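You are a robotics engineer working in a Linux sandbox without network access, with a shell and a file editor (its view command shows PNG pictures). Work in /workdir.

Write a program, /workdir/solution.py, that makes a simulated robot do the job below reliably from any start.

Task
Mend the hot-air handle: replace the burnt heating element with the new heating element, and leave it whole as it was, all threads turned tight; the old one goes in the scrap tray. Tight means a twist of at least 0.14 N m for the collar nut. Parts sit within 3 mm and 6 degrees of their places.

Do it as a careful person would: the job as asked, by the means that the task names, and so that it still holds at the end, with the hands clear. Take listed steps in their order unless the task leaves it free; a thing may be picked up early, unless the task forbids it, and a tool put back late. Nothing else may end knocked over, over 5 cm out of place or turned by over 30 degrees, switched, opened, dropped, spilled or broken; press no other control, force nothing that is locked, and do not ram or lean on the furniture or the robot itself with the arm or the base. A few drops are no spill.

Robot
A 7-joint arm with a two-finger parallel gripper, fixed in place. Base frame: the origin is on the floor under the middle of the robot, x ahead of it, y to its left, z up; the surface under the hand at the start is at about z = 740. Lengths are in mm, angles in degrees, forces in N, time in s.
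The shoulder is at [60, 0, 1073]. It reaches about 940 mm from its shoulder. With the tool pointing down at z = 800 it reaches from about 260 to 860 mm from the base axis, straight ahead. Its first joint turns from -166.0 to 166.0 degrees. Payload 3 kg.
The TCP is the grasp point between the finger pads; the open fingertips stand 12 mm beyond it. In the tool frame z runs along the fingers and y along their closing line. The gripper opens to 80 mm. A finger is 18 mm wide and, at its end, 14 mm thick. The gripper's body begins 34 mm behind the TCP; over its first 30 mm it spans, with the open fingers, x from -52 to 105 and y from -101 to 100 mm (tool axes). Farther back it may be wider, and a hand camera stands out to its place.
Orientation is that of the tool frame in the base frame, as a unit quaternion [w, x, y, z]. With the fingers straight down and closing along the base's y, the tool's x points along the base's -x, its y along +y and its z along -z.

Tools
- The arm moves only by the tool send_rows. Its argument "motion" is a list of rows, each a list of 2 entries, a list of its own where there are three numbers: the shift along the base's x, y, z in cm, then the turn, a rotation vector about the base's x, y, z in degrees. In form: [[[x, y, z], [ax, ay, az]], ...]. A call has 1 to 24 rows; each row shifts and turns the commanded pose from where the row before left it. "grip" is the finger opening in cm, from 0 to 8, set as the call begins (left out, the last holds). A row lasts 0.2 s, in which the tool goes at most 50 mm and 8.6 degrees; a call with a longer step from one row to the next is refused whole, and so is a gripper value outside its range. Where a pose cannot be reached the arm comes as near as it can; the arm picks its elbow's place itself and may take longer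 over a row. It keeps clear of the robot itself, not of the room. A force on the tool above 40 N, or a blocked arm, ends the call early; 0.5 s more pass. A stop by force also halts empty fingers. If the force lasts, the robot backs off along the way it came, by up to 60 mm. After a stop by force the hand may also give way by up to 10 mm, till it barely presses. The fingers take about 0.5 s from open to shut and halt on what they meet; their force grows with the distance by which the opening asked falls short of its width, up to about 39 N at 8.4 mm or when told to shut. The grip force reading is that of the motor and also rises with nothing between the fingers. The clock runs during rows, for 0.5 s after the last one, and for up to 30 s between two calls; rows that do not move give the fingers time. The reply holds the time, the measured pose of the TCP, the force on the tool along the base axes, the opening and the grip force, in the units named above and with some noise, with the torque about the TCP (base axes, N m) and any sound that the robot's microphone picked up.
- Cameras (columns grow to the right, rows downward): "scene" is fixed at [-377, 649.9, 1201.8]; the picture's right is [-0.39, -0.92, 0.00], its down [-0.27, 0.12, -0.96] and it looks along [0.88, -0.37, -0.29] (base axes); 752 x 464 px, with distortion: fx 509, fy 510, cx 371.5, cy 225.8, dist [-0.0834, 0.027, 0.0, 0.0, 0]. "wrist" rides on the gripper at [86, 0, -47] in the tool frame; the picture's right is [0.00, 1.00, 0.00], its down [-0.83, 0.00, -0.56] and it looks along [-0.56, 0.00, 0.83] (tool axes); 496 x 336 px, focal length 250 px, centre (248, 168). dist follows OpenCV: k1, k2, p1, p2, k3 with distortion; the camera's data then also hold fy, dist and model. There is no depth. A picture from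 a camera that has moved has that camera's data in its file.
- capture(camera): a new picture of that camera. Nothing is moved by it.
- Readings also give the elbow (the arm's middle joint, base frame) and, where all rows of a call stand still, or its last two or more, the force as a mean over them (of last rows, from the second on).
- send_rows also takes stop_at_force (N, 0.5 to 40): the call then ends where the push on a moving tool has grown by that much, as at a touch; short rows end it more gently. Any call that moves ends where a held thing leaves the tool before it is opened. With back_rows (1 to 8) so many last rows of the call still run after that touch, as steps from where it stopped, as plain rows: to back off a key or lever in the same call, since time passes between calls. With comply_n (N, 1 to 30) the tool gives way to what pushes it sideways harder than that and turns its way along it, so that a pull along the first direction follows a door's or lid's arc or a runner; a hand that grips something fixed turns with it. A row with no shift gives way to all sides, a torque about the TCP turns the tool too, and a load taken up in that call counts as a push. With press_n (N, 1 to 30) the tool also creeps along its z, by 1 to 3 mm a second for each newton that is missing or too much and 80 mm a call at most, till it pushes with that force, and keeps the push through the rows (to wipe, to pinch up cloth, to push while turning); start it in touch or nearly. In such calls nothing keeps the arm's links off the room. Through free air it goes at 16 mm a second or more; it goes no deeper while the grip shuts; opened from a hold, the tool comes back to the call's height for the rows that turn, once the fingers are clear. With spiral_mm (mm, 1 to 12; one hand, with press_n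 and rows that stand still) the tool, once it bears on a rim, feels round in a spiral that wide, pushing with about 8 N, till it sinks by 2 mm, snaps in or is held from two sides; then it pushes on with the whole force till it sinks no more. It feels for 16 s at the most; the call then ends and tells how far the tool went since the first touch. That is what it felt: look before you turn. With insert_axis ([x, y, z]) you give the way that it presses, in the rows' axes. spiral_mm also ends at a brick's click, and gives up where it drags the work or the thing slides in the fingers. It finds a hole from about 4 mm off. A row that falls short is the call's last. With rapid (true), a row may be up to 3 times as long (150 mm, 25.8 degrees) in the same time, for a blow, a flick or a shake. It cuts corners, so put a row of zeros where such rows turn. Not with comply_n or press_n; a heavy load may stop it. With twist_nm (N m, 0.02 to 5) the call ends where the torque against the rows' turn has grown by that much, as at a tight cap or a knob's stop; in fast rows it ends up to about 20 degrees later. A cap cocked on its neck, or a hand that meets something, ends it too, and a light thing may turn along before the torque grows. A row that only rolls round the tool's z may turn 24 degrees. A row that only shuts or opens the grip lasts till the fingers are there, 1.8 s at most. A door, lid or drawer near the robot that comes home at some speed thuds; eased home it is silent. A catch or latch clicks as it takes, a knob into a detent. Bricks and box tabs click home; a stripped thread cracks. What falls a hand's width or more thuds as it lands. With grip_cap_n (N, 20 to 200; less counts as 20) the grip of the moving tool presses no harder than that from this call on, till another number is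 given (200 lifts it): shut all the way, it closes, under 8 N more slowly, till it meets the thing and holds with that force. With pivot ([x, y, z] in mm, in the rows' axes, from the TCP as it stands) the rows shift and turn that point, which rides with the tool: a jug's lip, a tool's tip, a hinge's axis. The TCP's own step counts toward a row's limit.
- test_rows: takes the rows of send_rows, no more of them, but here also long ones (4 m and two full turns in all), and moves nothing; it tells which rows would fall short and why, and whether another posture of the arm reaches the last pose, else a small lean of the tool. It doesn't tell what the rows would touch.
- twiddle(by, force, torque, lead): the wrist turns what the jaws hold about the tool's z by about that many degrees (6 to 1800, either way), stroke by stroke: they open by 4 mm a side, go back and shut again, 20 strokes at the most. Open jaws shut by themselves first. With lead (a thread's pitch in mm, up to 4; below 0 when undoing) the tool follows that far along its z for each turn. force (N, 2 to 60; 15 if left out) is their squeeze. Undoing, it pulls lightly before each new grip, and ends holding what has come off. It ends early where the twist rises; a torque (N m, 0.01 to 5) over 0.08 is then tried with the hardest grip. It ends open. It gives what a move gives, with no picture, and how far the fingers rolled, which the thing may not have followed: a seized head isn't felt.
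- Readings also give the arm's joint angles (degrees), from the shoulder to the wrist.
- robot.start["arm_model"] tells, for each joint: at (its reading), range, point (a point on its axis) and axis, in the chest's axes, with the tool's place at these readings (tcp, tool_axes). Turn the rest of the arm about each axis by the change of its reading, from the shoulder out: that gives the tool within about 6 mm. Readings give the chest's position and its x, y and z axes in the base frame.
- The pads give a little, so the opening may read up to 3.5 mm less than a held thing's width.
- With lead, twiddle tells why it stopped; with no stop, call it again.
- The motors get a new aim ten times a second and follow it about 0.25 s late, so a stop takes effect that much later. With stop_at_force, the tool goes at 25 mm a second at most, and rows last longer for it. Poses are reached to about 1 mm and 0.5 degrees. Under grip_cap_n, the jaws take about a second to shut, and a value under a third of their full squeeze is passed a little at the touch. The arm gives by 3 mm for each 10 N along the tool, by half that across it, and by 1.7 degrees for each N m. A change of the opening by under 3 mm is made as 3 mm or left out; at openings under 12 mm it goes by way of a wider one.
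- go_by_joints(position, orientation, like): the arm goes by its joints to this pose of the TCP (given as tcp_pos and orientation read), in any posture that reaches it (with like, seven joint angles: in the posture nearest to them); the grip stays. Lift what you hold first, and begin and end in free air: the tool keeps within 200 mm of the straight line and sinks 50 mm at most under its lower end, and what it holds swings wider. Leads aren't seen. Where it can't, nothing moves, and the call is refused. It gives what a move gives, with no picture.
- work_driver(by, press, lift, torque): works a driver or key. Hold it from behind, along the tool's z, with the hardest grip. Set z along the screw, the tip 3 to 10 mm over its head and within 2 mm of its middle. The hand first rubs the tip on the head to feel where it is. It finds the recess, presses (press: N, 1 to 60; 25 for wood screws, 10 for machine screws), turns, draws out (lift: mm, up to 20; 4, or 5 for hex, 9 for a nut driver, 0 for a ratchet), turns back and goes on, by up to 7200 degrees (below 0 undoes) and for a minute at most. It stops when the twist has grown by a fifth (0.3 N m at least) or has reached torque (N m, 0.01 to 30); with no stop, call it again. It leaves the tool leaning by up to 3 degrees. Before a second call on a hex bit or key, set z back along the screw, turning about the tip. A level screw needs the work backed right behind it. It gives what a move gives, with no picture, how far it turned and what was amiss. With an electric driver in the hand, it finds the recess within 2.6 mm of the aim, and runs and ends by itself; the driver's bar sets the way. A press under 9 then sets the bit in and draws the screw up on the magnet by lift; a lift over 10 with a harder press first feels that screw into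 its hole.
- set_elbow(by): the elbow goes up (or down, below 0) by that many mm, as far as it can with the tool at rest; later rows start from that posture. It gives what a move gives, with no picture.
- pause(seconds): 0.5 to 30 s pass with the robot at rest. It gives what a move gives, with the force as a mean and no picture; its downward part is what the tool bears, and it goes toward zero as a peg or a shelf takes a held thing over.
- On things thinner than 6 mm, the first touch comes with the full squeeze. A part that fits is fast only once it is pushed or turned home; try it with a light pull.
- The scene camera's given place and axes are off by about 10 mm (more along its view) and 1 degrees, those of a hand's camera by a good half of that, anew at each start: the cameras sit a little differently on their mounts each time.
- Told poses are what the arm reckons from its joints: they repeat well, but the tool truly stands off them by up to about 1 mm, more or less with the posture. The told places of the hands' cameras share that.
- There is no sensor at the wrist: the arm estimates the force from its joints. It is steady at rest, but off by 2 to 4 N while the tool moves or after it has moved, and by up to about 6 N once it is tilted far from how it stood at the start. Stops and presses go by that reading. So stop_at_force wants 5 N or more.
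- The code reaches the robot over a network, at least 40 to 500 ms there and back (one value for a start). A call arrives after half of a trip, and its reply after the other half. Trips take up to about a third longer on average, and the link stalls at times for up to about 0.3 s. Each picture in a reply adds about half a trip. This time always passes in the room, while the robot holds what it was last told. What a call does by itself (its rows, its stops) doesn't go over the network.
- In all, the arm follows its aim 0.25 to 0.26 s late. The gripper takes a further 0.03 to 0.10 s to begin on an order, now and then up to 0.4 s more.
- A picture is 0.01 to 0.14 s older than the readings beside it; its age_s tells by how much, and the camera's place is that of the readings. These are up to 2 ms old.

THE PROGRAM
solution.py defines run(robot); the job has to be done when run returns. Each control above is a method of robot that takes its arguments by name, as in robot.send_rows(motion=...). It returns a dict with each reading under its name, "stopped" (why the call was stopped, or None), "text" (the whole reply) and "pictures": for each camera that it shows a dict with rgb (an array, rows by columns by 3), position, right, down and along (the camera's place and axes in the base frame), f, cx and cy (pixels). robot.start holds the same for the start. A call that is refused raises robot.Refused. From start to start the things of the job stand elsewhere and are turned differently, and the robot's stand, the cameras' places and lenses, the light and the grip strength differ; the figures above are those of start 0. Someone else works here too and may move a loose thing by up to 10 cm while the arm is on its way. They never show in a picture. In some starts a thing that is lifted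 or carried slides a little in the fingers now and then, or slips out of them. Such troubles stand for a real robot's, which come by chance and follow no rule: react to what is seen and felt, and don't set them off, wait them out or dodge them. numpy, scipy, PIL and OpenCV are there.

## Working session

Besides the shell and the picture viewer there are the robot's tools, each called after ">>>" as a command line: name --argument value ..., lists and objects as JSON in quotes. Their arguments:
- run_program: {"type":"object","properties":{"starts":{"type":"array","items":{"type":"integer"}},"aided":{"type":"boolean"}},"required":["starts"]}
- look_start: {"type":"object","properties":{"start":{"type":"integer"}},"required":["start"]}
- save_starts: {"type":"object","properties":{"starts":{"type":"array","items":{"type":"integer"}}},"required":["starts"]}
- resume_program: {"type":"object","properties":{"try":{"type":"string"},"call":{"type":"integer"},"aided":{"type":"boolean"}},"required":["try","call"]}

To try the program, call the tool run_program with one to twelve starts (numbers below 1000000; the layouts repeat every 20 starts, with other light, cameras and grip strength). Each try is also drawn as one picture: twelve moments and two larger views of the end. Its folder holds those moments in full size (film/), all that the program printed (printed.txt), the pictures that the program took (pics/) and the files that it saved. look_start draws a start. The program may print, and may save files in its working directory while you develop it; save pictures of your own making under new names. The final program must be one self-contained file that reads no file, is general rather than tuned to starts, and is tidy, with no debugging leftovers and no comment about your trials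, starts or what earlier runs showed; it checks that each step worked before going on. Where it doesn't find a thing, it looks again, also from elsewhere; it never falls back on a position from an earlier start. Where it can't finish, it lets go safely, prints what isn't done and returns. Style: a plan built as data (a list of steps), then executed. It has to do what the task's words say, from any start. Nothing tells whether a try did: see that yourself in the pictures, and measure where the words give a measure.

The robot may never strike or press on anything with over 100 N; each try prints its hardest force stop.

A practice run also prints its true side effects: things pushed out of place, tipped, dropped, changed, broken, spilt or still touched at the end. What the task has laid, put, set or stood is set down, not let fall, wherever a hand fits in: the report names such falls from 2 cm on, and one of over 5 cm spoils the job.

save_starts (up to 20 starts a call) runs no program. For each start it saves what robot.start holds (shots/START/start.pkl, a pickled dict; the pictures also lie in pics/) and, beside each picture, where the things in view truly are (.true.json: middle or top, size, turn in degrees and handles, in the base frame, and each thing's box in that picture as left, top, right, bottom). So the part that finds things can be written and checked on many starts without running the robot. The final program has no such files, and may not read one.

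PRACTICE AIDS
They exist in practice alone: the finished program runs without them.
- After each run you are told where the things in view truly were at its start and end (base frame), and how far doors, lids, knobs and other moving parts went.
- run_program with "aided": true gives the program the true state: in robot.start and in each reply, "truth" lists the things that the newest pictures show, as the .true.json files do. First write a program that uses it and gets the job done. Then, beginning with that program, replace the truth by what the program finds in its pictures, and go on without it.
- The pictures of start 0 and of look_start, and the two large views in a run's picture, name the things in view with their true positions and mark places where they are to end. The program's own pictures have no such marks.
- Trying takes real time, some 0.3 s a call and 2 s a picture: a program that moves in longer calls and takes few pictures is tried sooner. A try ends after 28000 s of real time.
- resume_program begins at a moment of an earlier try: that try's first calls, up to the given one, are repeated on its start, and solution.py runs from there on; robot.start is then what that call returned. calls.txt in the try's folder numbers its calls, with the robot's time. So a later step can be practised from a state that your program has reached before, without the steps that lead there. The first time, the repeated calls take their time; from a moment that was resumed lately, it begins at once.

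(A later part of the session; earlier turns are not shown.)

```bash
cd /workdir; cat src/p3.py src/p4.py
```

```text
# ---------------------------------------------------------------- the bench

def prism(outside, top):
    """A distance function for a shape with the given footprint, up to a height."""
    def distance(points):
        across, above = outside(points[:, :2]), points[:, 2] - top
        return np.hypot(np.maximum(across, 0), np.maximum(above, 0)) + np.minimum(np.maximum(across, above), 0)
    return distance


def disc(centre, radius):
    return lambda xy: np.linalg.norm(xy - centre[:2], axis=-1) - radius


def rectangle(centre, yaw, half):
    axes = np.array([heading(yaw)[:2], heading(yaw + 90)[:2]]).T

    def outside(xy):
        beyond = np.abs((xy - centre[:2]) @ axes) - half
        return np.linalg.norm(np.maximum(beyond, 0), axis=-1) + np.minimum(beyond.max(-1), 0)
    return outside


def opened(mask, size):
    return cv2.morphologyEx(mask.astype(np.uint8), cv2.MORPH_OPEN, np.ones((size, size))) > 0


class Lying(NamedTuple):
    """A part on its side."""
    part: Part
    centre: np.ndarray
    yaw: float  # the heading of its foot
    rise: float = 0.0
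    rest: float = BODY_RADIUS  # how high its middle is over its lowest point
    nut: float = 0.0  # how far from the barrel's foot the nut begins

    @property
    def by_nozzle(self):
        """Whether the nut leaves only the barrel's nozzle free to be gripped."""
        return self.part is BARREL and self.nut > 24

    @property
    def holds(self):
        """How far from the middle toward the foot it may be gripped; the last is the nearest to the top."""
        if self.part is BARREL:
            return (-32 if self.by_nozzle else min(7 - self.nut, -11),)
        return 0, 8, -8, 15, -15, -20

    @property
    def width(self):
        return 2 * NOZZLE_RADIUS if self.by_nozzle else self.part.width

    def point(self, hold):
        return self.centre + hold * heading(self.yaw, self.rise)

    def laid(self, place, yaw):
        return self._replace(centre=place + UP * self.rest, yaw=yaw)


class Bench:
    """A map of the table round the handle, and what the hand must keep clear of."""

    CELL, FIRST, SHAPE = 2.0, np.array([-260.0, -300.0]), (280, 330)

    def __init__(self, handle, yaw, views):
        self.handle, self.yaw, self.first_views = handle, yaw, views
        self.axes = np.array([heading(yaw), heading(yaw + 90)])
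        self.local = np.stack(np.indices(self.SHAPE), -1) * self.CELL + self.FIRST
        self.cells = handle + self.local @ self.axes
        self.plate = rectangle(handle, yaw, PLATE_HALF + 0.5)
        self.obstacles = {"plate": prism(self.plate, PLATE_TOP), "stand": prism(disc(handle, 28), TABLE + 42),
                          "grip": prism(disc(handle, 21), SOCKET_TOP + 6)}
        self.white = np.nanmedian([self.plate_colour(view) for view in views], 0)
        self.posts, self.lying, self.tray = {}, {}, None
        self.stand("stack", handle, 12, NOZZLE_TOP)
        self.update(views)

    def stand(self, name, place, radius, top):
        """Note something upright."""
        self.take(name)
        self.posts[name] = (place, radius, top)
        self.obstacles[name] = prism(disc(place, radius), top)

    def lay(self, lying):
        """Note a part on its side."""
        part = lying.part
        self.take(part.name)
        self.lying[part.name] = lying
        outside = rectangle(lying.centre, lying.yaw, np.array([part.length / 2 + 4, part.radius + 1]))
        self.obstacles[part.name] = prism(outside, lying.centre[2] + max(lying.rest, part.radius) + 2)

    def take(self, name):
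        for notes in (self.posts, self.lying, self.obstacles):
            notes.pop(name, None)

    def clearance(self, points, ignore=()):
        return np.min([distance(points) for name, distance in self.obstacles.items() if name not in ignore], 0)

    def floor(self, place):
        """The height of what a thing at this place rests on."""
        tops = {"plate": PLATE_TOP, "tray floor": TRAY_FLOOR, "mat": MAT_TOP}
        below = at_height(place, TABLE)[None]
        return max([TABLE] + [top for name, top in tops.items() if name in self.obstacles and self.obstacles[name](below) < 0])

    def plate_colour(self, view):
        return np.nanmedian(view.colours(view.rim(at_height(self.handle, PLATE_TOP), UP, 38, (-100, 100), None).points), 0)

    def balanced(self, view, blur=0.6):
        return cv2.GaussianBlur(view.rgb, (0, 0), blur) / np.float32(self.white)

    def unhidden(self, view, image):
        """An image with NaN where the fingers, the handle or standing parts hide the bench."""
        hidden = view.silhouette([post_piece(place, radius + 2, top + 2)
                                  for place, radius, top in [(self.handle, 26, SOCKET_TOP + 6), *self.posts.values()]])
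        hidden[FINGER_ROW:] = 1
        return np.where(hidden[..., None], np.float32(np.nan), image)

    def top_view(self, view, height, image=None):
        """The picture, or an image made from it, laid on a level plane."""
        image = self.balanced(view) if image is None else image
        return view.colours(self.cells + UP * (height - TABLE), self.unhidden(view, image))

    def blobs(self, mask):
        """The rectangle round each patch of a mask: centre, yaw of its long side, length, width, fill."""
        count, labels = cv2.connectedComponents(mask.astype(np.uint8))
        for label in range(1, count):
            points = self.cells[labels == label][:, :2]
            centre, size, angle = cv2.minAreaRect(points.astype(np.float32))
            length, width = max(size) + self.CELL / 2, min(size) + self.CELL / 2
            yield (at_height(centre, TABLE), angle + 90 * (size[1] > size[0]), length, width,
                   len(points) * self.CELL ** 2 / (length * width))

    def update(self, views):
        """Map the card, the tray, the mat, the lying element and all else from these views."""
        xy = self.cells[..., :2]
        mosaic = np.nanmedian([self.top_view(view, TABLE + 6) for view in views], 0)
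        red, green, blue = np.moveaxis(mosaic, -1, 0)
        pale = (mosaic.min(-1) > 0.74 * mosaic.max(-1)) & (green > 0.4)
        tint = np.log(np.stack([red / green, blue / green], -1))
        wood = np.abs(tint - np.nanmedian(tint[np.abs(self.plate(xy) - 25) < 15], 0)).max(-1)
        cloth = (red < 0.8 * green) & (red > 0.4 * green) & (blue < green) & (blue > 0.6 * green)
        fixed = self.map_card(pale) | (self.plate(xy) < 2) | self.map_tray(views, mosaic)
        known = fixed | (wood < 0.2) | cloth | self.map_mat((red > 2 * green) & (blue > 0.5 * green))
        for place, radius, _ in self.posts.values():
            known |= disc(place, radius + 20)(xy) < 0
        self.map_element(pale & ~fixed, known)
        for part, centre, yaw, *_ in self.lying.values():
            known |= rectangle(centre, yaw, np.array([part.length / 2, part.radius]))(xy) < 0.8 * part.radius
        self.obstacles["clutter"] = prism(self.distance_to(opened(~known, 5)), TABLE + 30)
        self.obstacles["beyond"] = prism(lambda xy: (xy - self.cells[0, 0, :2]) @ self.axes[1, :2], TABLE + 90)
        self.surfaces = [self.distance_to(opened(~surface, 2)) for surface in (wood < 0.1, cloth)]

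    def free_spots(self, radius):
        """Places with this much bare, level table round them."""
        spots = self.cells[5::10, 5::10].reshape(-1, 3)
        bare = np.max([surface(spots[:, :2]) for surface in self.surfaces], 0)
        inside = np.abs(self.local[5::10, 5::10].reshape(-1, 2) - self.local.mean((0, 1))) < np.multiply(self.SHAPE, self.CELL / 2) - radius
        return spots[inside.all(1) & (bare > radius) & (self.clearance(spots + UP) > radius)]

    def distance_to(self, mask):
        field = (distance_transform_edt(~mask) - 0.5) * self.CELL

        def outside(xy):
            cells = ((xy - self.handle[:2]) @ self.axes[:, :2].T - self.FIRST) / self.CELL
            return map_coordinates(field, cells.T, order=1, mode="nearest")
        return outside

    def map_card(self, pale):
        """The instruction card leans back from a foot line behind the handle."""
        lines = lattice(range(90, 285, 2), np.linspace(-0.16, 0.16, 33))
        across = np.arange(-200.0, 140.0, 6)
        ahead = lines[:, :1] + lines[:, 1:] * across

        def share(offset):
            cells = (np.stack(np.broadcast_arrays(ahead + offset, across), -1) - self.FIRST) / self.CELL
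            return map_coordinates(pale.astype(float), np.moveaxis(cells, -1, 0), order=1).mean(1)

        step = share(3) + share(9) - share(-3) - share(-9)
        if step.max() < 0.7:
            raise Trouble("the instruction card was not seen")
        distance, slant = lines[step.argmax()]
        back = unit(self.axes[0] - slant * self.axes[1])
        foot = self.handle + self.axes[0] * distance
        normal = heading(bearing(back) + 180, 90 - CARD_SLOPE)
        self.obstacles["card"] = lambda points: np.maximum((points - foot) @ normal - 3, points[:, 2] - CARD_TOP)
        return (self.cells - foot) @ back > -5

    def map_tray(self, views, mosaic):
        """The tray's rim is where all views see yellow at its height."""
        layers = np.array([self.top_view(view, TRAY_TOP) for view in views])
        yellow = is_yellow(layers).sum(0) > 0.7 * np.isfinite(layers[..., 0]).sum(0)
        self.tray = None
        for centre, yaw, length, width, fill in self.blobs(opened(yellow, 2)):
            if np.abs([length, width] - 2 * TRAY_HALF).max() < 14 and fill > 0.5:
                self.tray = (centre, yaw)
                outside = rectangle(centre, yaw, TRAY_HALF)
                self.obstacles["tray"] = prism(lambda xy: np.abs(outside(xy) + 2) - 3, TRAY_TOP + 1)
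                self.obstacles["tray floor"] = prism(outside, TRAY_FLOOR)
                return outside(self.cells[..., :2]) < np.where(is_yellow(mosaic), 30, 8)
        return np.zeros(self.SHAPE, bool)

    def map_mat(self, red):
        """The small red mat has a cup at its middle."""
        self.take("mat")
        self.take("cup")
        for centre, yaw, length, width, fill in self.blobs(opened(red, 3)):
            if 52 < width <= length < 76 and fill > 0.6:
                outside = rectangle(centre, yaw, 32.0)
                self.obstacles["mat"] = prism(outside, MAT_TOP)
                self.obstacles["cup"] = prism(disc(centre, 13), TABLE + 25)
                return outside(self.cells[..., :2]) < 3
        return np.zeros(self.SHAPE, bool)

    def map_element(self, pale, background):
        """The new element is the pale bar that has nothing but known things round it."""
        window = (np.stack(np.indices((51, 51)), -1) - 25) * self.CELL @ self.axes[:, :2]

        def match(yaw):
            outside = rectangle(np.zeros(2), yaw, np.array([BODY_LENGTH / 2, BODY_RADIUS]))(window)
            inner, outer = (cv2.filter2D(np.float32(layer), -1, zone / zone.sum(), borderType=cv2.BORDER_CONSTANT)
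                            for layer, zone in ((pale, outside < -0.5), (background & ~pale, np.abs(outside - 8) < 4)))
            return (inner * outer).max(), np.unravel_index((inner * outer).argmax(), self.SHAPE), yaw

        score, cell, yaw = max(map(match, np.arange(0, 180, 7.5)))
        if score > 0.4:
            self.lay(Lying(NEW_ELEMENT, at_height(self.cells[cell], self.floor(self.cells[cell]) + BODY_RADIUS), yaw))

    def coloured(self, view, part):
        """A mask of where the picture has the part's colours."""
        red, green, blue = np.moveaxis(np.log(self.balanced(view, 1.0) + 0.01), -1, 0)
        return cv2.inRange(np.dstack([green, red - green, blue - green]), *part.colours) > 0

    def changes(self, view, first_view, part):
        """An image that is 1 where the part's colours show and did not show at first; NaN where that is unknown."""
        ground = view.ground(TABLE + 4)
        before = first_view.colours(ground, self.balanced(first_view, 1.0))
        change = np.log((self.balanced(view, 1.0) + 0.02) / (before + 0.02))
        change -= np.nanmedian(change, (0, 1))
        changed = (np.ptp(change, axis=2) > 0.09) | (change.max(2) < -0.9) | (change.min(2) > 0.2)
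        mask = opened(changed & self.coloured(view, part), 3)
        unknown = np.isnan(before[..., 0]) | (first_view.pixels(ground)[..., 1] > FINGER_ROW)
        return np.dstack([np.where(unknown, np.nan, mask).astype(np.float32)] * 3)

    def find_part(self, part, views):
        """Note a lost part that stands or lies on the bench, or has come to stand on top of the handle."""
        images = [self.changes(view, first_view, part) for view, first_view in zip(views, self.first_views)]
        masks = [self.unhidden(view, image)[..., 0] for view, image in zip(views, images)]
        layers = np.array([self.top_view(view, TABLE + part.radius, image)[..., 0] for view, image in zip(views, images)])
        density = cv2.GaussianBlur(np.nansum(layers, 0) / np.maximum(np.isfinite(layers).sum(0), 2), (0, 0), 5)

        def standing(place, floor):
            guesses = [[x, y, 0, -90, 0] for x, y, _ in square_grid(place, 12, 12)]
            return floor, *fit_silhouette(views, masks, part, floor, guesses, [6, 6, 0, 0, 0])

        def lying(place, floor, rise, nut):
            thickest = (part.length / 2 - nut - NUT_LENGTH / 2) * (part is BARREL)
            guesses = [[*(place - 0.8 * thickest * heading(yaw))[:2], yaw, rise, nut] for yaw in range(0, 360, 20)]
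            return floor, *fit_silhouette(views, masks, part, floor, guesses, [8, 8, 12, 6, 8 * (part is BARREL)])

        fits = [standing(self.handle, self.posts["stack"][2])]
        for _ in range(3):
            place = self.cells[np.unravel_index(density.argmax(), self.SHAPE)]
            density[np.linalg.norm(self.cells - place, axis=2) < 50] = 0
            fits.append(standing(place, self.floor(place)))
            fits += [lying(place, self.floor(place), *way) for way in ([(12, 6), (-4, 34), (20, 30)] if part is BARREL else [(0, 0)])]
        floor, overlap, middle, (_, _, yaw, rise, nut) = max(fits, key=lambda fit: fit[1])
        print("found", part.name, middle, np.array([yaw, rise, nut]), "%.2f" % overlap, np.sort([int(100 * f[1]) for f in fits])[-2::-1][:3])  # dbg
        if overlap > 0.35 and part.bore and rise == -90:
            self.stand(part.name, middle, part.radius, floor + part.length)
        elif overlap > 0.35:
            self.lay(Lying(part, middle, yaw, rise, middle[2] - floor, nut))

    def tray_is_there(self, view):
        """Whether a picture from over the tray shows it where it was mapped."""
        layer, outside = self.top_view(view, TRAY_TOP), rectangle(*self.tray, TRAY_HALF)(self.cells[..., :2])
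        yellow, seen = is_yellow(layer), np.isfinite(layer[..., 0])
        inner, outer = (yellow[seen & zone].mean() for zone in (outside < 0, np.abs(outside - 20) < 10))
        print("tray", round(inner, 2), round(outer, 2))  # dbg
        return inner > 0.6 and outer < 0.1

    def tray_holds(self, view, part):
        """Whether a picture from over the tray shows the part in it."""
        layer = self.top_view(view, TRAY_FLOOR + part.radius, np.dstack([np.float32(self.coloured(view, part))] * 3))[..., 0]
        area = np.nansum(layer[rectangle(*self.tray, TRAY_HALF)(self.cells[..., :2]) < -3]) * self.CELL ** 2
        print("in tray", round(area))  # dbg
        return area > 0.3 * part.length * part.width


def is_yellow(colours):
    red, green, blue = np.moveaxis(colours, -1, 0)
    return (blue < 0.42 * green) & (red > green) & (red < 1.8 * green)


# ---------------------------------------------------------------- the arm

CAMERA_PLACE, CAMERA_AXIS = np.array([86.0, 0.0, -47.0]), unit([-0.56, 0.0, 0.83])
JOINT_MARGIN = 7.0


def balls(points, radius):
    return np.column_stack([points, np.broadcast_to(radius, len(points))])


def hand_balls(opening):
    """Balls [x, y, z, radius] in the tool frame that cover the hand."""
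    finger = np.vstack([balls(lattice([-9, -3, 3, 9], [0, 7, 14], [12, 5, -2, -10]), 1.0),
                        balls(lattice([-10, 0, 10], [0, 10, 20], [-20]), 3.0),
                        balls(lattice([-10, 0, 10], [0, 14, 27], [-32]), 3.0)]) + [0, opening / 2, 0, 0]
    along = np.linspace(-100, 100, 17)
    body = np.vstack([lattice([-24, 0, 24], along, [-34]), lattice([-32, 32], along, [-55, -78, -100]),
                      lattice([0], [-101, 101], [-55, -78, -100]), lattice([-52, -40], [-17, 0, 17], [-45, -66, -87]),
                      lattice([70, 88, 105], [-13, 13], [-36, -54, -72]), lattice([50, 70], [-10, 10], [-70, -110])])
    flange = [[0, 0, -120, 56], [45, 45, -122, 28], [0, 65, -122, 28], [0, -90, -110, 22], [38, 0, -88, 12]]
    return np.vstack([finger, finger * [1, -1, 1, 1], balls(body, 5.0), flange])


class Arm:
    """Moves the hand along ways that are checked against the joints and the bench."""

    def __init__(self, robot):
        self.robot, self.kinematics = robot, Kinematics(robot.start)
        self.reading, self.sounds = robot.start, []
        self.bench, self.mount = None, np.zeros(6)
        self.pose = np.zeros(5)
        self.opening, self.held, self.load = 80.0, None, np.zeros((0, 4))
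        self.take_over()

    # ---- readings

    def read(self, name):
        return np.array(self.reading[name], float)

    @property
    def tcp(self):
        return self.read("tcp_pos")

    @property
    def axes(self):
        return Rotation.from_quat(np.roll(self.read("orientation"), -1)).as_matrix()

    @property
    def width(self):
        return self.reading["gripper_width"]

    @property
    def lift(self):
        """The upward force on the hand."""
        return self.reading["ft_force"][2]

    @property
    def cover(self):
        return np.vstack([hand_balls(self.opening), self.load])

    def take_over(self):
        """Aim at where the hand is."""
        self.aim, self.aim_axes = self.tcp, self.axes
        yaw = self.pose[3] + wrap(bearing(self.axes[:, 1]) - 90 - self.pose[3])
        self.pose = make_pose(self.tcp, yaw, np.degrees(np.arctan2(self.axes[:, 2] @ heading(yaw), -self.axes[2, 2])))

    def look(self, camera="wrist"):
        self.heed(self.robot.pause(seconds=0.5))
        picture = self.robot.capture(camera=camera)["pictures"][camera]
        return View(picture, self.mount) if camera == "wrist" else View(picture)

    # ---- plain moves

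    def send(self, rows, **options):
        """Run rows of [shift, turn]; returns False if they were stopped."""
        motion = [[[float(x) / 10 for x in row[:3]], [float(x) for x in row[3:]]] for row in rows]
        return self.heed(self.robot.send_rows(motion=motion, **options))

    def heed(self, reading):
        """Take in the reply to a move; returns False if the move was stopped."""
        self.reading = reading
        self.sounds += str(reading.get("heard") or "").replace(",", " ").split()
        if reading["stopped"]:
            self.take_over()
        if self.held and self.width < self.opening - 4:
            part = self.held
            self.open(self.opening + 20)
            raise Trouble(f"the {part.name} has slipped out of the fingers")
        return not reading["stopped"]

    def row_to(self, point, axes):
        row = np.round(np.r_[point - self.aim, turn_between(self.aim_axes, axes)], 1)
        self.aim, self.aim_axes = self.aim + row[:3], rotation(row[3:]) @ self.aim_axes
        return row

    def slide(self, goal, step=35.0, turn_step=7.0, **options):
        """Go straight to a pose; returns False if the hand was stopped on the way."""
        poses = list(steps_between(self.pose, goal, step, turn_step)) + [goal]
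        for first in range(0, len(poses), 24):
            rows = [self.row_to(pose[:3], tool_axes(pose)) for pose in poses[first:first + 24]]
            self.pose = poses[first + len(rows) - 1].copy()
            if not self.send(rows, **options):
                return False
        return True

    def go(self, goal, step=35.0, **options):
        """Go straight to a pose where nothing should be in the way."""
        if (not self.slide(goal, step, **options) or np.linalg.norm(self.tcp - goal[:3]) > 8
                or np.linalg.norm(turn_between(self.axes, tool_axes(goal))) > 3):
            self.take_over()
            raise Trouble(f"the hand did not get where it was sent ({self.reading['stopped']})")

    def rise(self, height, step=15.0):
        self.go(moved(self.pose, UP * height), step)

    def trim(self):
        """Take out most of what is left between the pose asked for and the pose read."""
        shift, turn = self.pose[:3] - self.tcp, turn_between(self.axes, tool_axes(self.pose))
        if 0.5 < np.linalg.norm(shift) < 8 and np.linalg.norm(turn) < 3:
            self.send([self.row_to(self.aim + 0.8 * shift, rotation(turn) @ self.aim_axes), np.zeros(6)])

    def open(self, opening):
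        self.opening, self.held, self.load = opening, None, np.zeros((0, 4))
        self.send([np.zeros(6)], grip=opening / 10)

    def close(self, force):
        self.send([np.zeros(6)], grip=0, grip_cap_n=force)
        self.opening = self.width
        return self.width

    # ---- planned moves

    def room(self, pose, cover, ignore=(), joints=None):
        """The least gap between the bench and the given balls on the hand."""
        placed = balls(pose[:3] + cover[:, :3] @ tool_axes(pose).T, cover[:, 3])
        if joints is not None:
            placed = np.vstack([placed, self.kinematics.links(joints)])
        gaps = placed[:, 2] - TABLE
        if self.bench is not None:
            gaps = np.minimum(gaps, self.bench.clearance(placed[:, :3], ignore))
        return (gaps - placed[:, 3]).min()

    def track(self, joints, way, cover=None, ignore=(), spare=10.0):
        """The joints at the end of a way, or None where it is blocked or out of reach."""
        for start, goal in zip(way, way[1:]):
            straight_up = goal[2] > start[2] and np.allclose(np.delete(goal - start, 2), 0)
            for pose in steps_between(start, goal, 20, 7):
                joints = self.kinematics.solve(pose, joints)
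                if joints is None or self.kinematics.margin(joints) < JOINT_MARGIN:
                    return None
                needed = min(spare, 0.2 * np.linalg.norm(pose - way[0]), 0.2 * np.linalg.norm(pose - way[-1]))
                if cover is not None and not straight_up and self.room(pose, cover, ignore, joints) < needed:
                    return None
        return joints

    def find_way(self, start, joints, goal, cover):
        """The lowest way between two poses and the joints at its end, or None."""
        goal = make_pose(goal[:3], start[3] + wrap(goal[3] - start[3]), goal[4])
        low = min(start[2], goal[2])
        for height in sorted({min(low + lift, TRAVEL_HEIGHT) for lift in (0, 40, 90, 150, 220, 330)}):
            way = [start] + [moved(end, UP * (height - end[2])) for end in (start, goal) if end[2] < height] + [goal]
            end_joints = self.track(joints, way, cover)
            if end_joints is not None:
                return way, end_joints
        return None

    def overhead(self, pose):
        """Poses with the fingers down, above everything and near the given one."""
        offset = (pose[:3] - self.kinematics.shoulder) * [1, 1, 0]
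        point = self.kinematics.shoulder + unit(offset) * np.clip(np.linalg.norm(offset), 440, 680)
        return [make_pose(at_height(point, TRAVEL_HEIGHT), pose[3] + twist) for twist in (0, 50, -50)]

    def entry(self, goal, cover):
        """An overhead pose with its joints from which the goal is reached, and the joints there; or None."""
        for top in self.overhead(goal):
            joints = self.kinematics.upright_posture(top)
            if joints is None or self.kinematics.margin(joints) < JOINT_MARGIN:
                continue
            found = self.track(joints, [top, goal]) is not None and self.find_way(top, joints, goal, cover)
            if found:
                return top, joints, found[1]
        return None

    def reaches(self, way, cover, ignore=()):
        """The joints at the end of a way that is entered from overhead, or None."""
        entry = self.entry(way[0], cover)
        return None if entry is None else self.track(entry[2], way, cover, ignore, 0)

    def travel(self, goal):
        """Go to a pose in free air; by way of a fresh posture overhead if the direct way ends in a poor one."""
        cover = self.cover
        entry = self.entry(goal, cover)
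        if self.follow(goal, cover, entry and entry[2]):
            return
        if entry is None:
            raise Trouble("a place is out of the arm's reach")
        self.withdraw()
        self.change_posture(*entry[:2])
        if not self.follow(goal, cover):
            raise Trouble("no free way was found")

    def withdraw(self):
        """Bring the hand up above everything."""
        while self.pose[2] < TRAVEL_HEIGHT - 5 and not any(self.follow(top, self.cover) for top in self.overhead(self.pose)):
            inward = (self.overhead(self.pose)[0] - self.pose)[:3] * [1, 1, 0]
            self.go(moved(self.pose, 30 * UP + inward / 8, tilt=np.clip(-self.pose[4], -4, 4)))

    def follow(self, goal, cover, liked=None):
        found = self.find_way(self.pose, self.read("joint angles"), goal, cover)
        if found is None or liked is not None and np.abs(found[1] - liked).max() > 35:
            return False
        for pose in found[0][1:]:
            self.go(pose)
        return True

    def change_posture(self, pose, joints, halvings=2):
        quaternion = np.roll(Rotation.from_matrix(tool_axes(pose)).as_quat(), 1)
        try:
            reading = self.robot.go_by_joints(position=pose[:3].tolist(), orientation=quaternion.tolist(), like=joints.tolist())
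        except self.robot.Refused as refusal:
            if not halvings:
                raise Trouble(f"the arm could not change its posture ({refusal})") from None
            middle = (self.read("joint angles") + joints) / 2
            tcp, tool, _, _ = self.kinematics.forward(middle)
            self.change_posture(self.overhead(make_pose(tcp, bearing(tool[:, 1]) - 90))[0], middle, halvings - 1)
            return self.change_posture(pose, joints, halvings - 1)
        self.pose, self.aim, self.aim_axes = pose.copy(), pose[:3].copy(), tool_axes(pose)
        if not self.heed(reading):
            raise Trouble(f"the arm was stopped ({reading['stopped']})")

    def near(self, pose):
        """The same pose, with its yaw counted from the hand's."""
        return make_pose(pose[:3], self.pose[3] + wrap(pose[3] - self.pose[3]), pose[4])
```

```bash
cd /workdir; sed -n 1,400p src/p5.py
```

```text
# ---------------------------------------------------------------- the job

# Views of the bench: ahead of the handle, to its left, height, and yaw, as seen from the robot.
SURVEY = [(-110, 0, 1070, 0), (-40, 120, 1050, -55), (-40, -120, 1050, 55),
          (0, 0, 975, 70), (0, 0, 975, 0), (0, 0, 975, -70)]
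SURVEY_SHIFTS = (0, 70, -70)

GENTLE, FIRM, FULL = 20, 30, 200
HOVER = 50.0
NUT_TILT, NUT_OPENING, NUT_TWIST = 60.0, 55.0, 0.22
PICK_TILT, PICK_ALONG, PICK_OPENING, PICK_ROLL = -45.0, 4.0, 26.0, 48.0
HANDLE = ("grip", "stack")


def first(candidates, trouble):
    for candidate in candidates:
        return candidate
    raise Trouble(trouble)


def fingertip_drop(tilt):
    """How far below the TCP the fingers end."""
    return 12 * np.cos(np.radians(tilt)) + 9 * abs(np.sin(np.radians(tilt)))


def in_hand(element, tcp, axes):
    """The element's middle, axis and pin-to-pin direction in the tool frame."""
    centre, axis, across = lying_frame(element)
    return (centre - tcp) @ axes, axis @ axes, across @ axes


def lying_grip(lying, hold, yaw, tilt, under):
    """The pose that grips a lying part with the fingertips so far under its axis, or just over the table."""
    pose = make_pose(lying.point(hold), lying.yaw + yaw, tilt)
    height = max(pose[2] - under, TABLE + 1.3) + fingertip_drop(tilt)
    along = tool_axes(pose)[:, 2]
    return moved(pose, along * (height - pose[2]) / along[2])


class Job:
    """The steps of the repair, and what has been found out so far."""

    def __init__(self, robot):
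        self.robot, self.arm = robot, Arm(robot)
        self.base = at_height(self.arm.kinematics.shoulder, TABLE)
        self.bench = self.holes = self.taken_from = None
        self.on_handle = {BARREL, SLEEVE, OLD_ELEMENT}
        self.off_centre = self.searches = self.turned = 0

    # ---- looking

    def searching_views(self):
        for camera in ("scene", "wrist"):
            yield View(self.robot.start["pictures"][camera])
        for facing in (0, 45, 90, 135, -45, -90, -135):
            self.arm.travel(make_pose(at_height(self.base + 450 * heading(facing), TRAVEL_HEIGHT + 80), facing))
            yield self.arm.look()
            yield self.arm.look("scene")

    def survey_view(self, handle, ahead, left, height, yaw):
        facing = bearing(handle - self.base)
        point = at_height(handle + ahead * heading(facing) + left * heading(facing + 90), height)
        self.arm.travel(make_pose(point, facing + yaw))
        return self.arm.look()

    def find_handle(self):
        places = square_grid(self.base, 860, 6)
        places = places[np.abs(np.linalg.norm(places - self.base, axis=1) - 590) < 270]
        for view in self.searching_views():
            place = spot_handle(view, places)
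            if place is not None:
                views = [self.survey_view(place, *SURVEY[0])]
                place = spot_handle(views[0], square_grid(place, 120, 3))
            if place is None:
                continue
            views += [self.survey_view(place, *where) for where in SURVEY[1:]]
            mount, handle, yaw, share = calibrate(views, place)
            if share > 0.6:
                facing = bearing(handle - self.base)
                self.arm.mount = mount
                self.arm.bench = self.bench = Bench(handle, facing + wrap(yaw - facing, 90), views)
                return
        raise Trouble("the handle was not found")

    def survey(self, shift=0, lost=None):
        """Map the bench anew, from the first viewpoints or from beside them."""
        lowest = self.bench.posts["stack"][2] + 30 + (lost.length if lost else 0)
        views = [self.survey_view(self.bench.handle, ahead, left + shift, max(height, lowest), yaw)
                 for ahead, left, height, yaw in SURVEY]
        if lost:
            self.bench.find_part(lost, views)
        self.bench.update(views)

    def look_for(self, part):
        """Search the bench for a part whose place is not known; if it is not seen there, it is felt for on the handle."""
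        if part in self.on_handle or part.name in self.bench.obstacles:
            return
        self.survey(SURVEY_SHIFTS[self.searches % len(SURVEY_SHIFTS)], part)
        self.searches += 1
        if part.name not in self.bench.obstacles:
            self.restack(self.on_handle | {part})

    def lose(self, part, trouble):
        self.bench.take(part.name)
        raise Trouble(f"the {part.name} {trouble}")

    def look_at(self, points, yaw, leeway, ignore, tilt=0, nearest=120):
        """A close picture of some points, taken as nearly as may be toward the given heading; or None."""
        middle, cover = np.mean(points, 0), self.arm.cover
        options = lattice(nearest + np.array([0, 40, 90, 150]), range(-leeway, leeway + 1, 15), [-20, 0, 20, 35])
        for distance, twist, lean in sorted(options, key=lambda o: o[0] + 0.7 * abs(o[1]) + abs(o[2] - tilt)):
            pose = make_pose(middle, yaw + twist, lean)
            axes = tool_axes(pose)
            pose[:3] -= axes @ (CAMERA_PLACE + CAMERA_AXIS * distance)
            rays = np.linspace(points, np.tile(pose[:3] + axes @ CAMERA_PLACE, (len(points), 1)), 40)[2:].reshape(-1, 3)
            if (self.arm.room(pose, cover) > 12 and self.bench.clearance(rays, ignore).min() > 0
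                    and self.arm.entry(pose, cover)):
                self.arm.travel(pose)
                return self.arm.look()
        return None

    # ---- gripping and setting down

    def usable(self, pose, opening, ignore=(), spare=0.0):
        """Whether the hand fits at a pose and can come down to it."""
        cover = hand_balls(opening)
        return (self.arm.room(pose, cover, ignore) >= spare
                and self.arm.reaches([moved(pose, UP * HOVER), pose], cover, ignore) is not None)

    def hover(self, pose, opening):
        if opening < self.arm.opening:
            self.arm.open(opening)
        self.arm.travel(moved(pose, UP * HOVER))
        self.arm.open(opening)

    def descend(self, pose):
        """Bring the open fingers down round something."""
        if not self.arm.slide(self.arm.near(pose), 5, stop_at_force=10):
            raise Trouble("the fingers met something on their way down")
        self.arm.trim()

    def grip(self, width, force, name):
        if abs(self.arm.close(force) - width) > 1.9:
            self.arm.open(width + 16)
            raise Trouble(f"the {name} was not between the fingers")

    def take(self, part, pose, width, force=GENTLE):
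        """Come down on a part, shut the fingers on it, and note where it came from."""
        arm = self.arm
        self.bench.take(part.name)
        self.descend(pose)
        self.grip(width, force, part.name)
        arm.held, self.taken_from, self.searches = part, arm.pose.copy(), 0
        self.off_centre = (arm.pose[:3] - arm.tcp) @ arm.axes[:, 0]

    def touch_down(self, pose, doubt):
        """Lower what is held until it bears; `pose` is where that should be."""
        arm = self.arm
        pose = arm.near(pose)
        if arm.slide(moved(pose, UP * doubt), 4, stop_at_force=7) or arm.slide(moved(pose, UP * doubt), 1, stop_at_force=8):
            return not arm.slide(moved(pose, -UP * (doubt + 3)), 0.7, stop_at_force=5)
        return True

    def set_down(self, pose, doubt, opening):
        """Carry what is held to a pose, and let it go once it bears there."""
        self.arm.travel(moved(pose, UP * HOVER))
        self.arm.look()  # dbg
        if not self.touch_down(pose, doubt):
            raise Trouble(f"the {self.arm.held.name} found nothing to rest on")
        print("touch", self.arm.tcp - pose[:3])  # dbg
        self.arm.open(opening)

    def feel_in(self, touch, depth, doubt, fit, tries):
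        """Lower what is held at spot after spot, the likeliest first, until it goes in."""
        arm, offsets = self.arm, square_grid(np.zeros(3), 3.5 * doubt, 0.1)
        belief = np.exp(-0.5 * (np.linalg.norm(offsets, axis=1) / doubt) ** 2)
        above = touch[2] + 2.5
        if not arm.slide(moved(touch, UP * 2.5), 2, stop_at_force=6):
            above = arm.tcp[2] + 3
            arm.go(make_pose(at_height(touch, above), *touch[3:]), 5)
        errors = [arm.tcp - arm.pose[:3]]
        for _ in range(tries):
            aim = moved(touch, (offsets[belief.argmax()] - np.mean(errors[-4:], 0)) * [1, 1, 0])
            arm.go(make_pose(at_height(aim, above), *touch[3:]), 5)
            errors.append(arm.tcp - arm.pose[:3])
            if arm.slide(moved(aim, -UP * depth), 0.6, stop_at_force=5):
                print("in", arm.tcp - touch[:3])  # dbg
                return True
            print("miss", arm.tcp - touch[:3], offsets[belief.argmax()], errors[-1])  # dbg
            missed = np.linalg.norm((offsets + touch[:3] - arm.tcp)[:, :2], axis=1)
            belief *= 1 - 0.9 * np.exp(-(missed / fit) ** 4)
            arm.go(make_pose(at_height(arm.tcp, above), *touch[3:]), 5)
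        return False

    def get_clear(self):
        """After trouble: back away, and set down what is still held."""
        arm, part = self.arm, self.arm.held
        arm.take_over()
        if arm.pose[2] < TRAVEL_HEIGHT - 70:
            arm.slide(moved(arm.pose, 60 * UP), 5, stop_at_force=25)
        if part and self.taken_from is None and part.bore:
            self.park(part)
        elif part:
            if self.taken_from is None:
                self.taken_from = self.leaning_pose(part, [(spot, self.bench.yaw + 180) for spot in self.parking_spots()])
            self.set_down(self.taken_from, 8, arm.opening + 12)
            arm.rise(HOVER)
        arm.withdraw()

    # ---- the collar nut

    def nut_pose(self, swing, height):
        facing = bearing(self.bench.handle - self.base)
        return self.arm.near(make_pose(at_height(self.bench.handle, height), facing + swing, NUT_TILT))

    def nut_standoff(self, swing):
        pose = self.nut_pose(swing, NUT_TOP + 15)
        return moved(pose, -70 * tool_axes(pose)[:, 2])

    def nut_sweep(self):
        """The widest swing of the hand round the nut that the arm and the bench allow."""
        cover = hand_balls(NUT_OPENING)
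        for low, high in ((35, 135), (40, 120), (45, 105), (55, 100), (-110, -45)):
            middle = self.nut_pose((low + high) / 2, NUT_TOP - 5)
            ends = (self.arm.reaches([self.nut_standoff((low + high) / 2), middle, moved(middle, yaw=side * (high - low) / 2)],
                                     cover, HANDLE) for side in (-1, 1))
            if all(joints is not None and self.arm.kinematics.margin(joints) > 20 for joints in ends):
                return low, high
        raise Trouble("there is no room to turn the collar nut")

    def reach_nut(self, swing, height):
        self.arm.travel(self.nut_standoff(swing))
        self.arm.open(NUT_OPENING)
        if not self.arm.slide(self.nut_pose(swing, height), 5, stop_at_force=12):
            raise Trouble("the fingers met something on their way to the nut")

    def grip_nut(self, swing, height, force):
        self.arm.go(self.nut_pose(swing, height))
        self.arm.trim()
        self.grip(2 * NUT_RADIUS - 0.6, force, "collar nut")

    def leave_nut(self, swing):
        self.arm.go(self.nut_pose(swing, self.arm.pose[2]))
        self.arm.go(self.nut_standoff(swing), 15)

    def unscrew_nut(self):
        """Turn the nut stroke by stroke until a light pull lifts it."""
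        arm, (low, high) = self.arm, self.nut_sweep()
        height, rise = NUT_TOP - 5.5, NUT_PITCH * (high - low) / 360
        self.reach_nut((low + high) / 2, height)
        for _ in range(2000 // (high - low)):
            self.grip_nut(low, height, FIRM)
            arm.slide(moved(arm.pose, UP * rise, high - low))
            height, before = min(height + rise, NUT_TOP), arm.tcp[2]
            arm.slide(moved(arm.pose, UP * 3.5))
            free = arm.tcp[2] - before > 2
            arm.slide(moved(arm.pose, -UP * 3.5))
            arm.open(NUT_OPENING)
            if free:
                self.turned = 0
                return self.leave_nut((low + high) / 2)
        raise Trouble("the collar nut does not come loose")

    def tighten_nut(self):
        """Turn the nut stroke by stroke until the hand feels it hold against the turn."""
        arm, (low, high) = self.arm, self.nut_sweep()
        twists = [0]

        def height():
            return NUT_TOP - 0.5 - min(NUT_PITCH * self.turned / 360, 5)

        self.reach_nut((low + high) / 2, height())
        while twists[-1] < NUT_TWIST and len(twists) < 2200 / (high - low):
            self.grip_nut(high, height(), FIRM if twists[-1] > 0.1 or self.turned > 900 else GENTLE)
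            arm.slide(moved(arm.pose, -UP * 1.5))
            arm.slide(moved(arm.pose, -UP * NUT_PITCH * (high - low) / 360, low - high))
            self.turned, gripped = self.turned + high - low, arm.read("ft_torque")[2]
            arm.open(NUT_OPENING)
            twists.append(gripped - arm.read("ft_torque")[2])
        print("twists", self.turned, *np.round(twists, 2))  # dbg
        self.leave_nut((low + high) / 2)
        arm.look()  # dbg
        if twists[-1] < NUT_TWIST:
            raise Trouble("the collar nut does not get tight")
        if self.turned < 720:
            self.unscrew_nut()
            raise Trouble("the collar nut got tight too early")

    # ---- parts that stand

    def restack(self, parts):
        self.on_handle = parts
        self.bench.stand("stack", self.bench.handle, 12, max([SOCKET_TOP] + [part.seat + part.length for part in parts]))

    def upright_pose(self, point, opening, ignore):
        """A pose with the fingers straight down at a point."""
        poses = (make_pose(point, self.bench.yaw + twist) for twist in (0, 30, -30, 60, -60, 90, -90, 135, -135, 180))
        return first((pose for pose in poses if self.usable(pose, opening, ignore, 1)), "there is no room for the hand")

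    def carry_upright(self, part):
        self.arm.load = balls(lattice([0], [0], np.linspace(0, part.grip - 4, 5)), part.radius)

    def take_off(self, part):
        """Lift a part off the handle from above."""
        arm = self.arm
        pose = self.upright_pose(at_height(self.bench.handle, part.seat + part.grip), part.width + 20, ("stack",))
        self.hover(pose, part.width + 20)
        self.restack(self.on_handle - {part})
        self.take(part, pose, part.width)
        self.taken_from = None
        arm.look()  # dbg
        if not arm.slide(moved(arm.pose, UP * 12), 2, stop_at_force=32):
            arm.open(part.width + 20)
            self.restack(self.on_handle | {part})
            raise Trouble(f"the {part.name} does not come off")
        arm.rise(self.bench.posts["stack"][2] - part.seat + 8, 10)
        self.carry_upright(part)
        arm.look()  # dbg

    def check_standing(self, part):
        """Look down on a part that should stand on the bench; returns where to grip it."""
        place, _, top = self.bench.posts[part.name]
        found = fit_bore(self.arm.look(), at_height(place, top), part.bore)
        if found is None:
            self.lose(part, "does not stand where it should")
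        self.bench.stand(part.name, found, part.radius, top)
        return found - UP * (part.length - part.grip)

    def take_up(self, part):
        """Lift a part that stands on the bench."""
        place, _, top = self.bench.posts[part.name]
        pose = self.upright_pose(at_height(place, top - part.length + part.grip), part.width + 20, (part.name,))
        self.hover(pose, part.width + 20)
        pose[:3] = self.check_standing(part)
        self.take(part, pose, part.width)
        self.arm.rise(40, 8)
        self.carry_upright(part)

    def fetch(self, part):
        """Get the barrel or the sleeve upright into the hand, wherever it is."""
        self.look_for(part)
        for _ in range(3):
            if part.name in self.bench.lying:
                self.stand_up(part)
                self.look_for(part)
        if part.name in self.bench.lying:
            raise Trouble(f"the {part.name} could not be stood up")
        if part in self.on_handle:
            self.take_off(part)
        else:
            self.take_up(part)

    def parking_spots(self):
        """Free spots on the robot's side of the handle and away from the new element, the best first."""
        bench = self.bench
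        liked = bench.handle + np.array([-140, -90]) @ bench.axes

        def cost(spot):
            crowding = sum(max(0, 190 - np.linalg.norm(spot - lying.centre)) for lying in bench.lying.values())
            return np.linalg.norm(spot - liked) + 4 * crowding + 2 * max(0, 410 - np.linalg.norm(spot - self.base))

        return sorted(bench.free_spots(35), key=cost)

    def park(self, part):
        """Stand the held part on a free spot."""
        poses = (make_pose(spot + UP * part.grip, self.bench.yaw + twist) for spot in self.parking_spots() for twist in (0, 90, -90))
        pose = first((pose for pose in poses if self.usable(pose, part.width + 20, spare=20)), f"there is no place for the {part.name}")
        self.set_down(pose, 4, part.width + 20)
        self.bench.stand(part.name, self.arm.tcp, part.radius, TABLE + part.length)
        self.arm.go(self.arm.near(moved(pose, UP * HOVER)), 15)
        self.check_standing(part)

    def set_aside(self, part):
        self.fetch(part)
        self.park(part)

    def put_back(self, part):
        """Fetch a part and slide it down over what stands on the handle."""
        arm, bench = self.arm, self.bench
        self.fetch(part)
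        seated = self.upright_pose(at_height(bench.handle, part.seat + part.grip), part.width + 20, ("stack",))
        seated = moved(seated, -self.off_centre * tool_axes(seated)[:, 0])
        touch = moved(seated, UP * (bench.posts["stack"][2] - part.seat))
        arm.travel(moved(touch, UP * 20))
        arm.look()  # dbg
        if not self.feel_in(arm.near(touch), 8, 0.8, 0.6, 14):
            raise Trouble(f"the {part.name} does not go on")
        self.touch_down(make_pose(at_height(arm.pose, seated[2]), *arm.pose[3:]), 3)
        short = arm.tcp[2] - seated[2]
        print("seated", arm.tcp - seated[:3], arm.sounds, self.off_centre)  # dbg
        if short > 15:
            raise Trouble(f"the {part.name} sticks on its way down")
        arm.open(part.width + 20)
        self.restack(self.on_handle | {part})
        arm.go(make_pose(at_height(arm.pose, seated[2] + HOVER), *arm.pose[3:]), 15)
        if abs(short) > 2:
            top = at_height(bench.handle, part.seat + part.length)
            found = fit_bore(arm.look(), top, part.bore, 0.4)
            if found is None or np.linalg.norm(found - top) > 2.5:
                raise Trouble(f"the {part.name} is not down in its place")
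```

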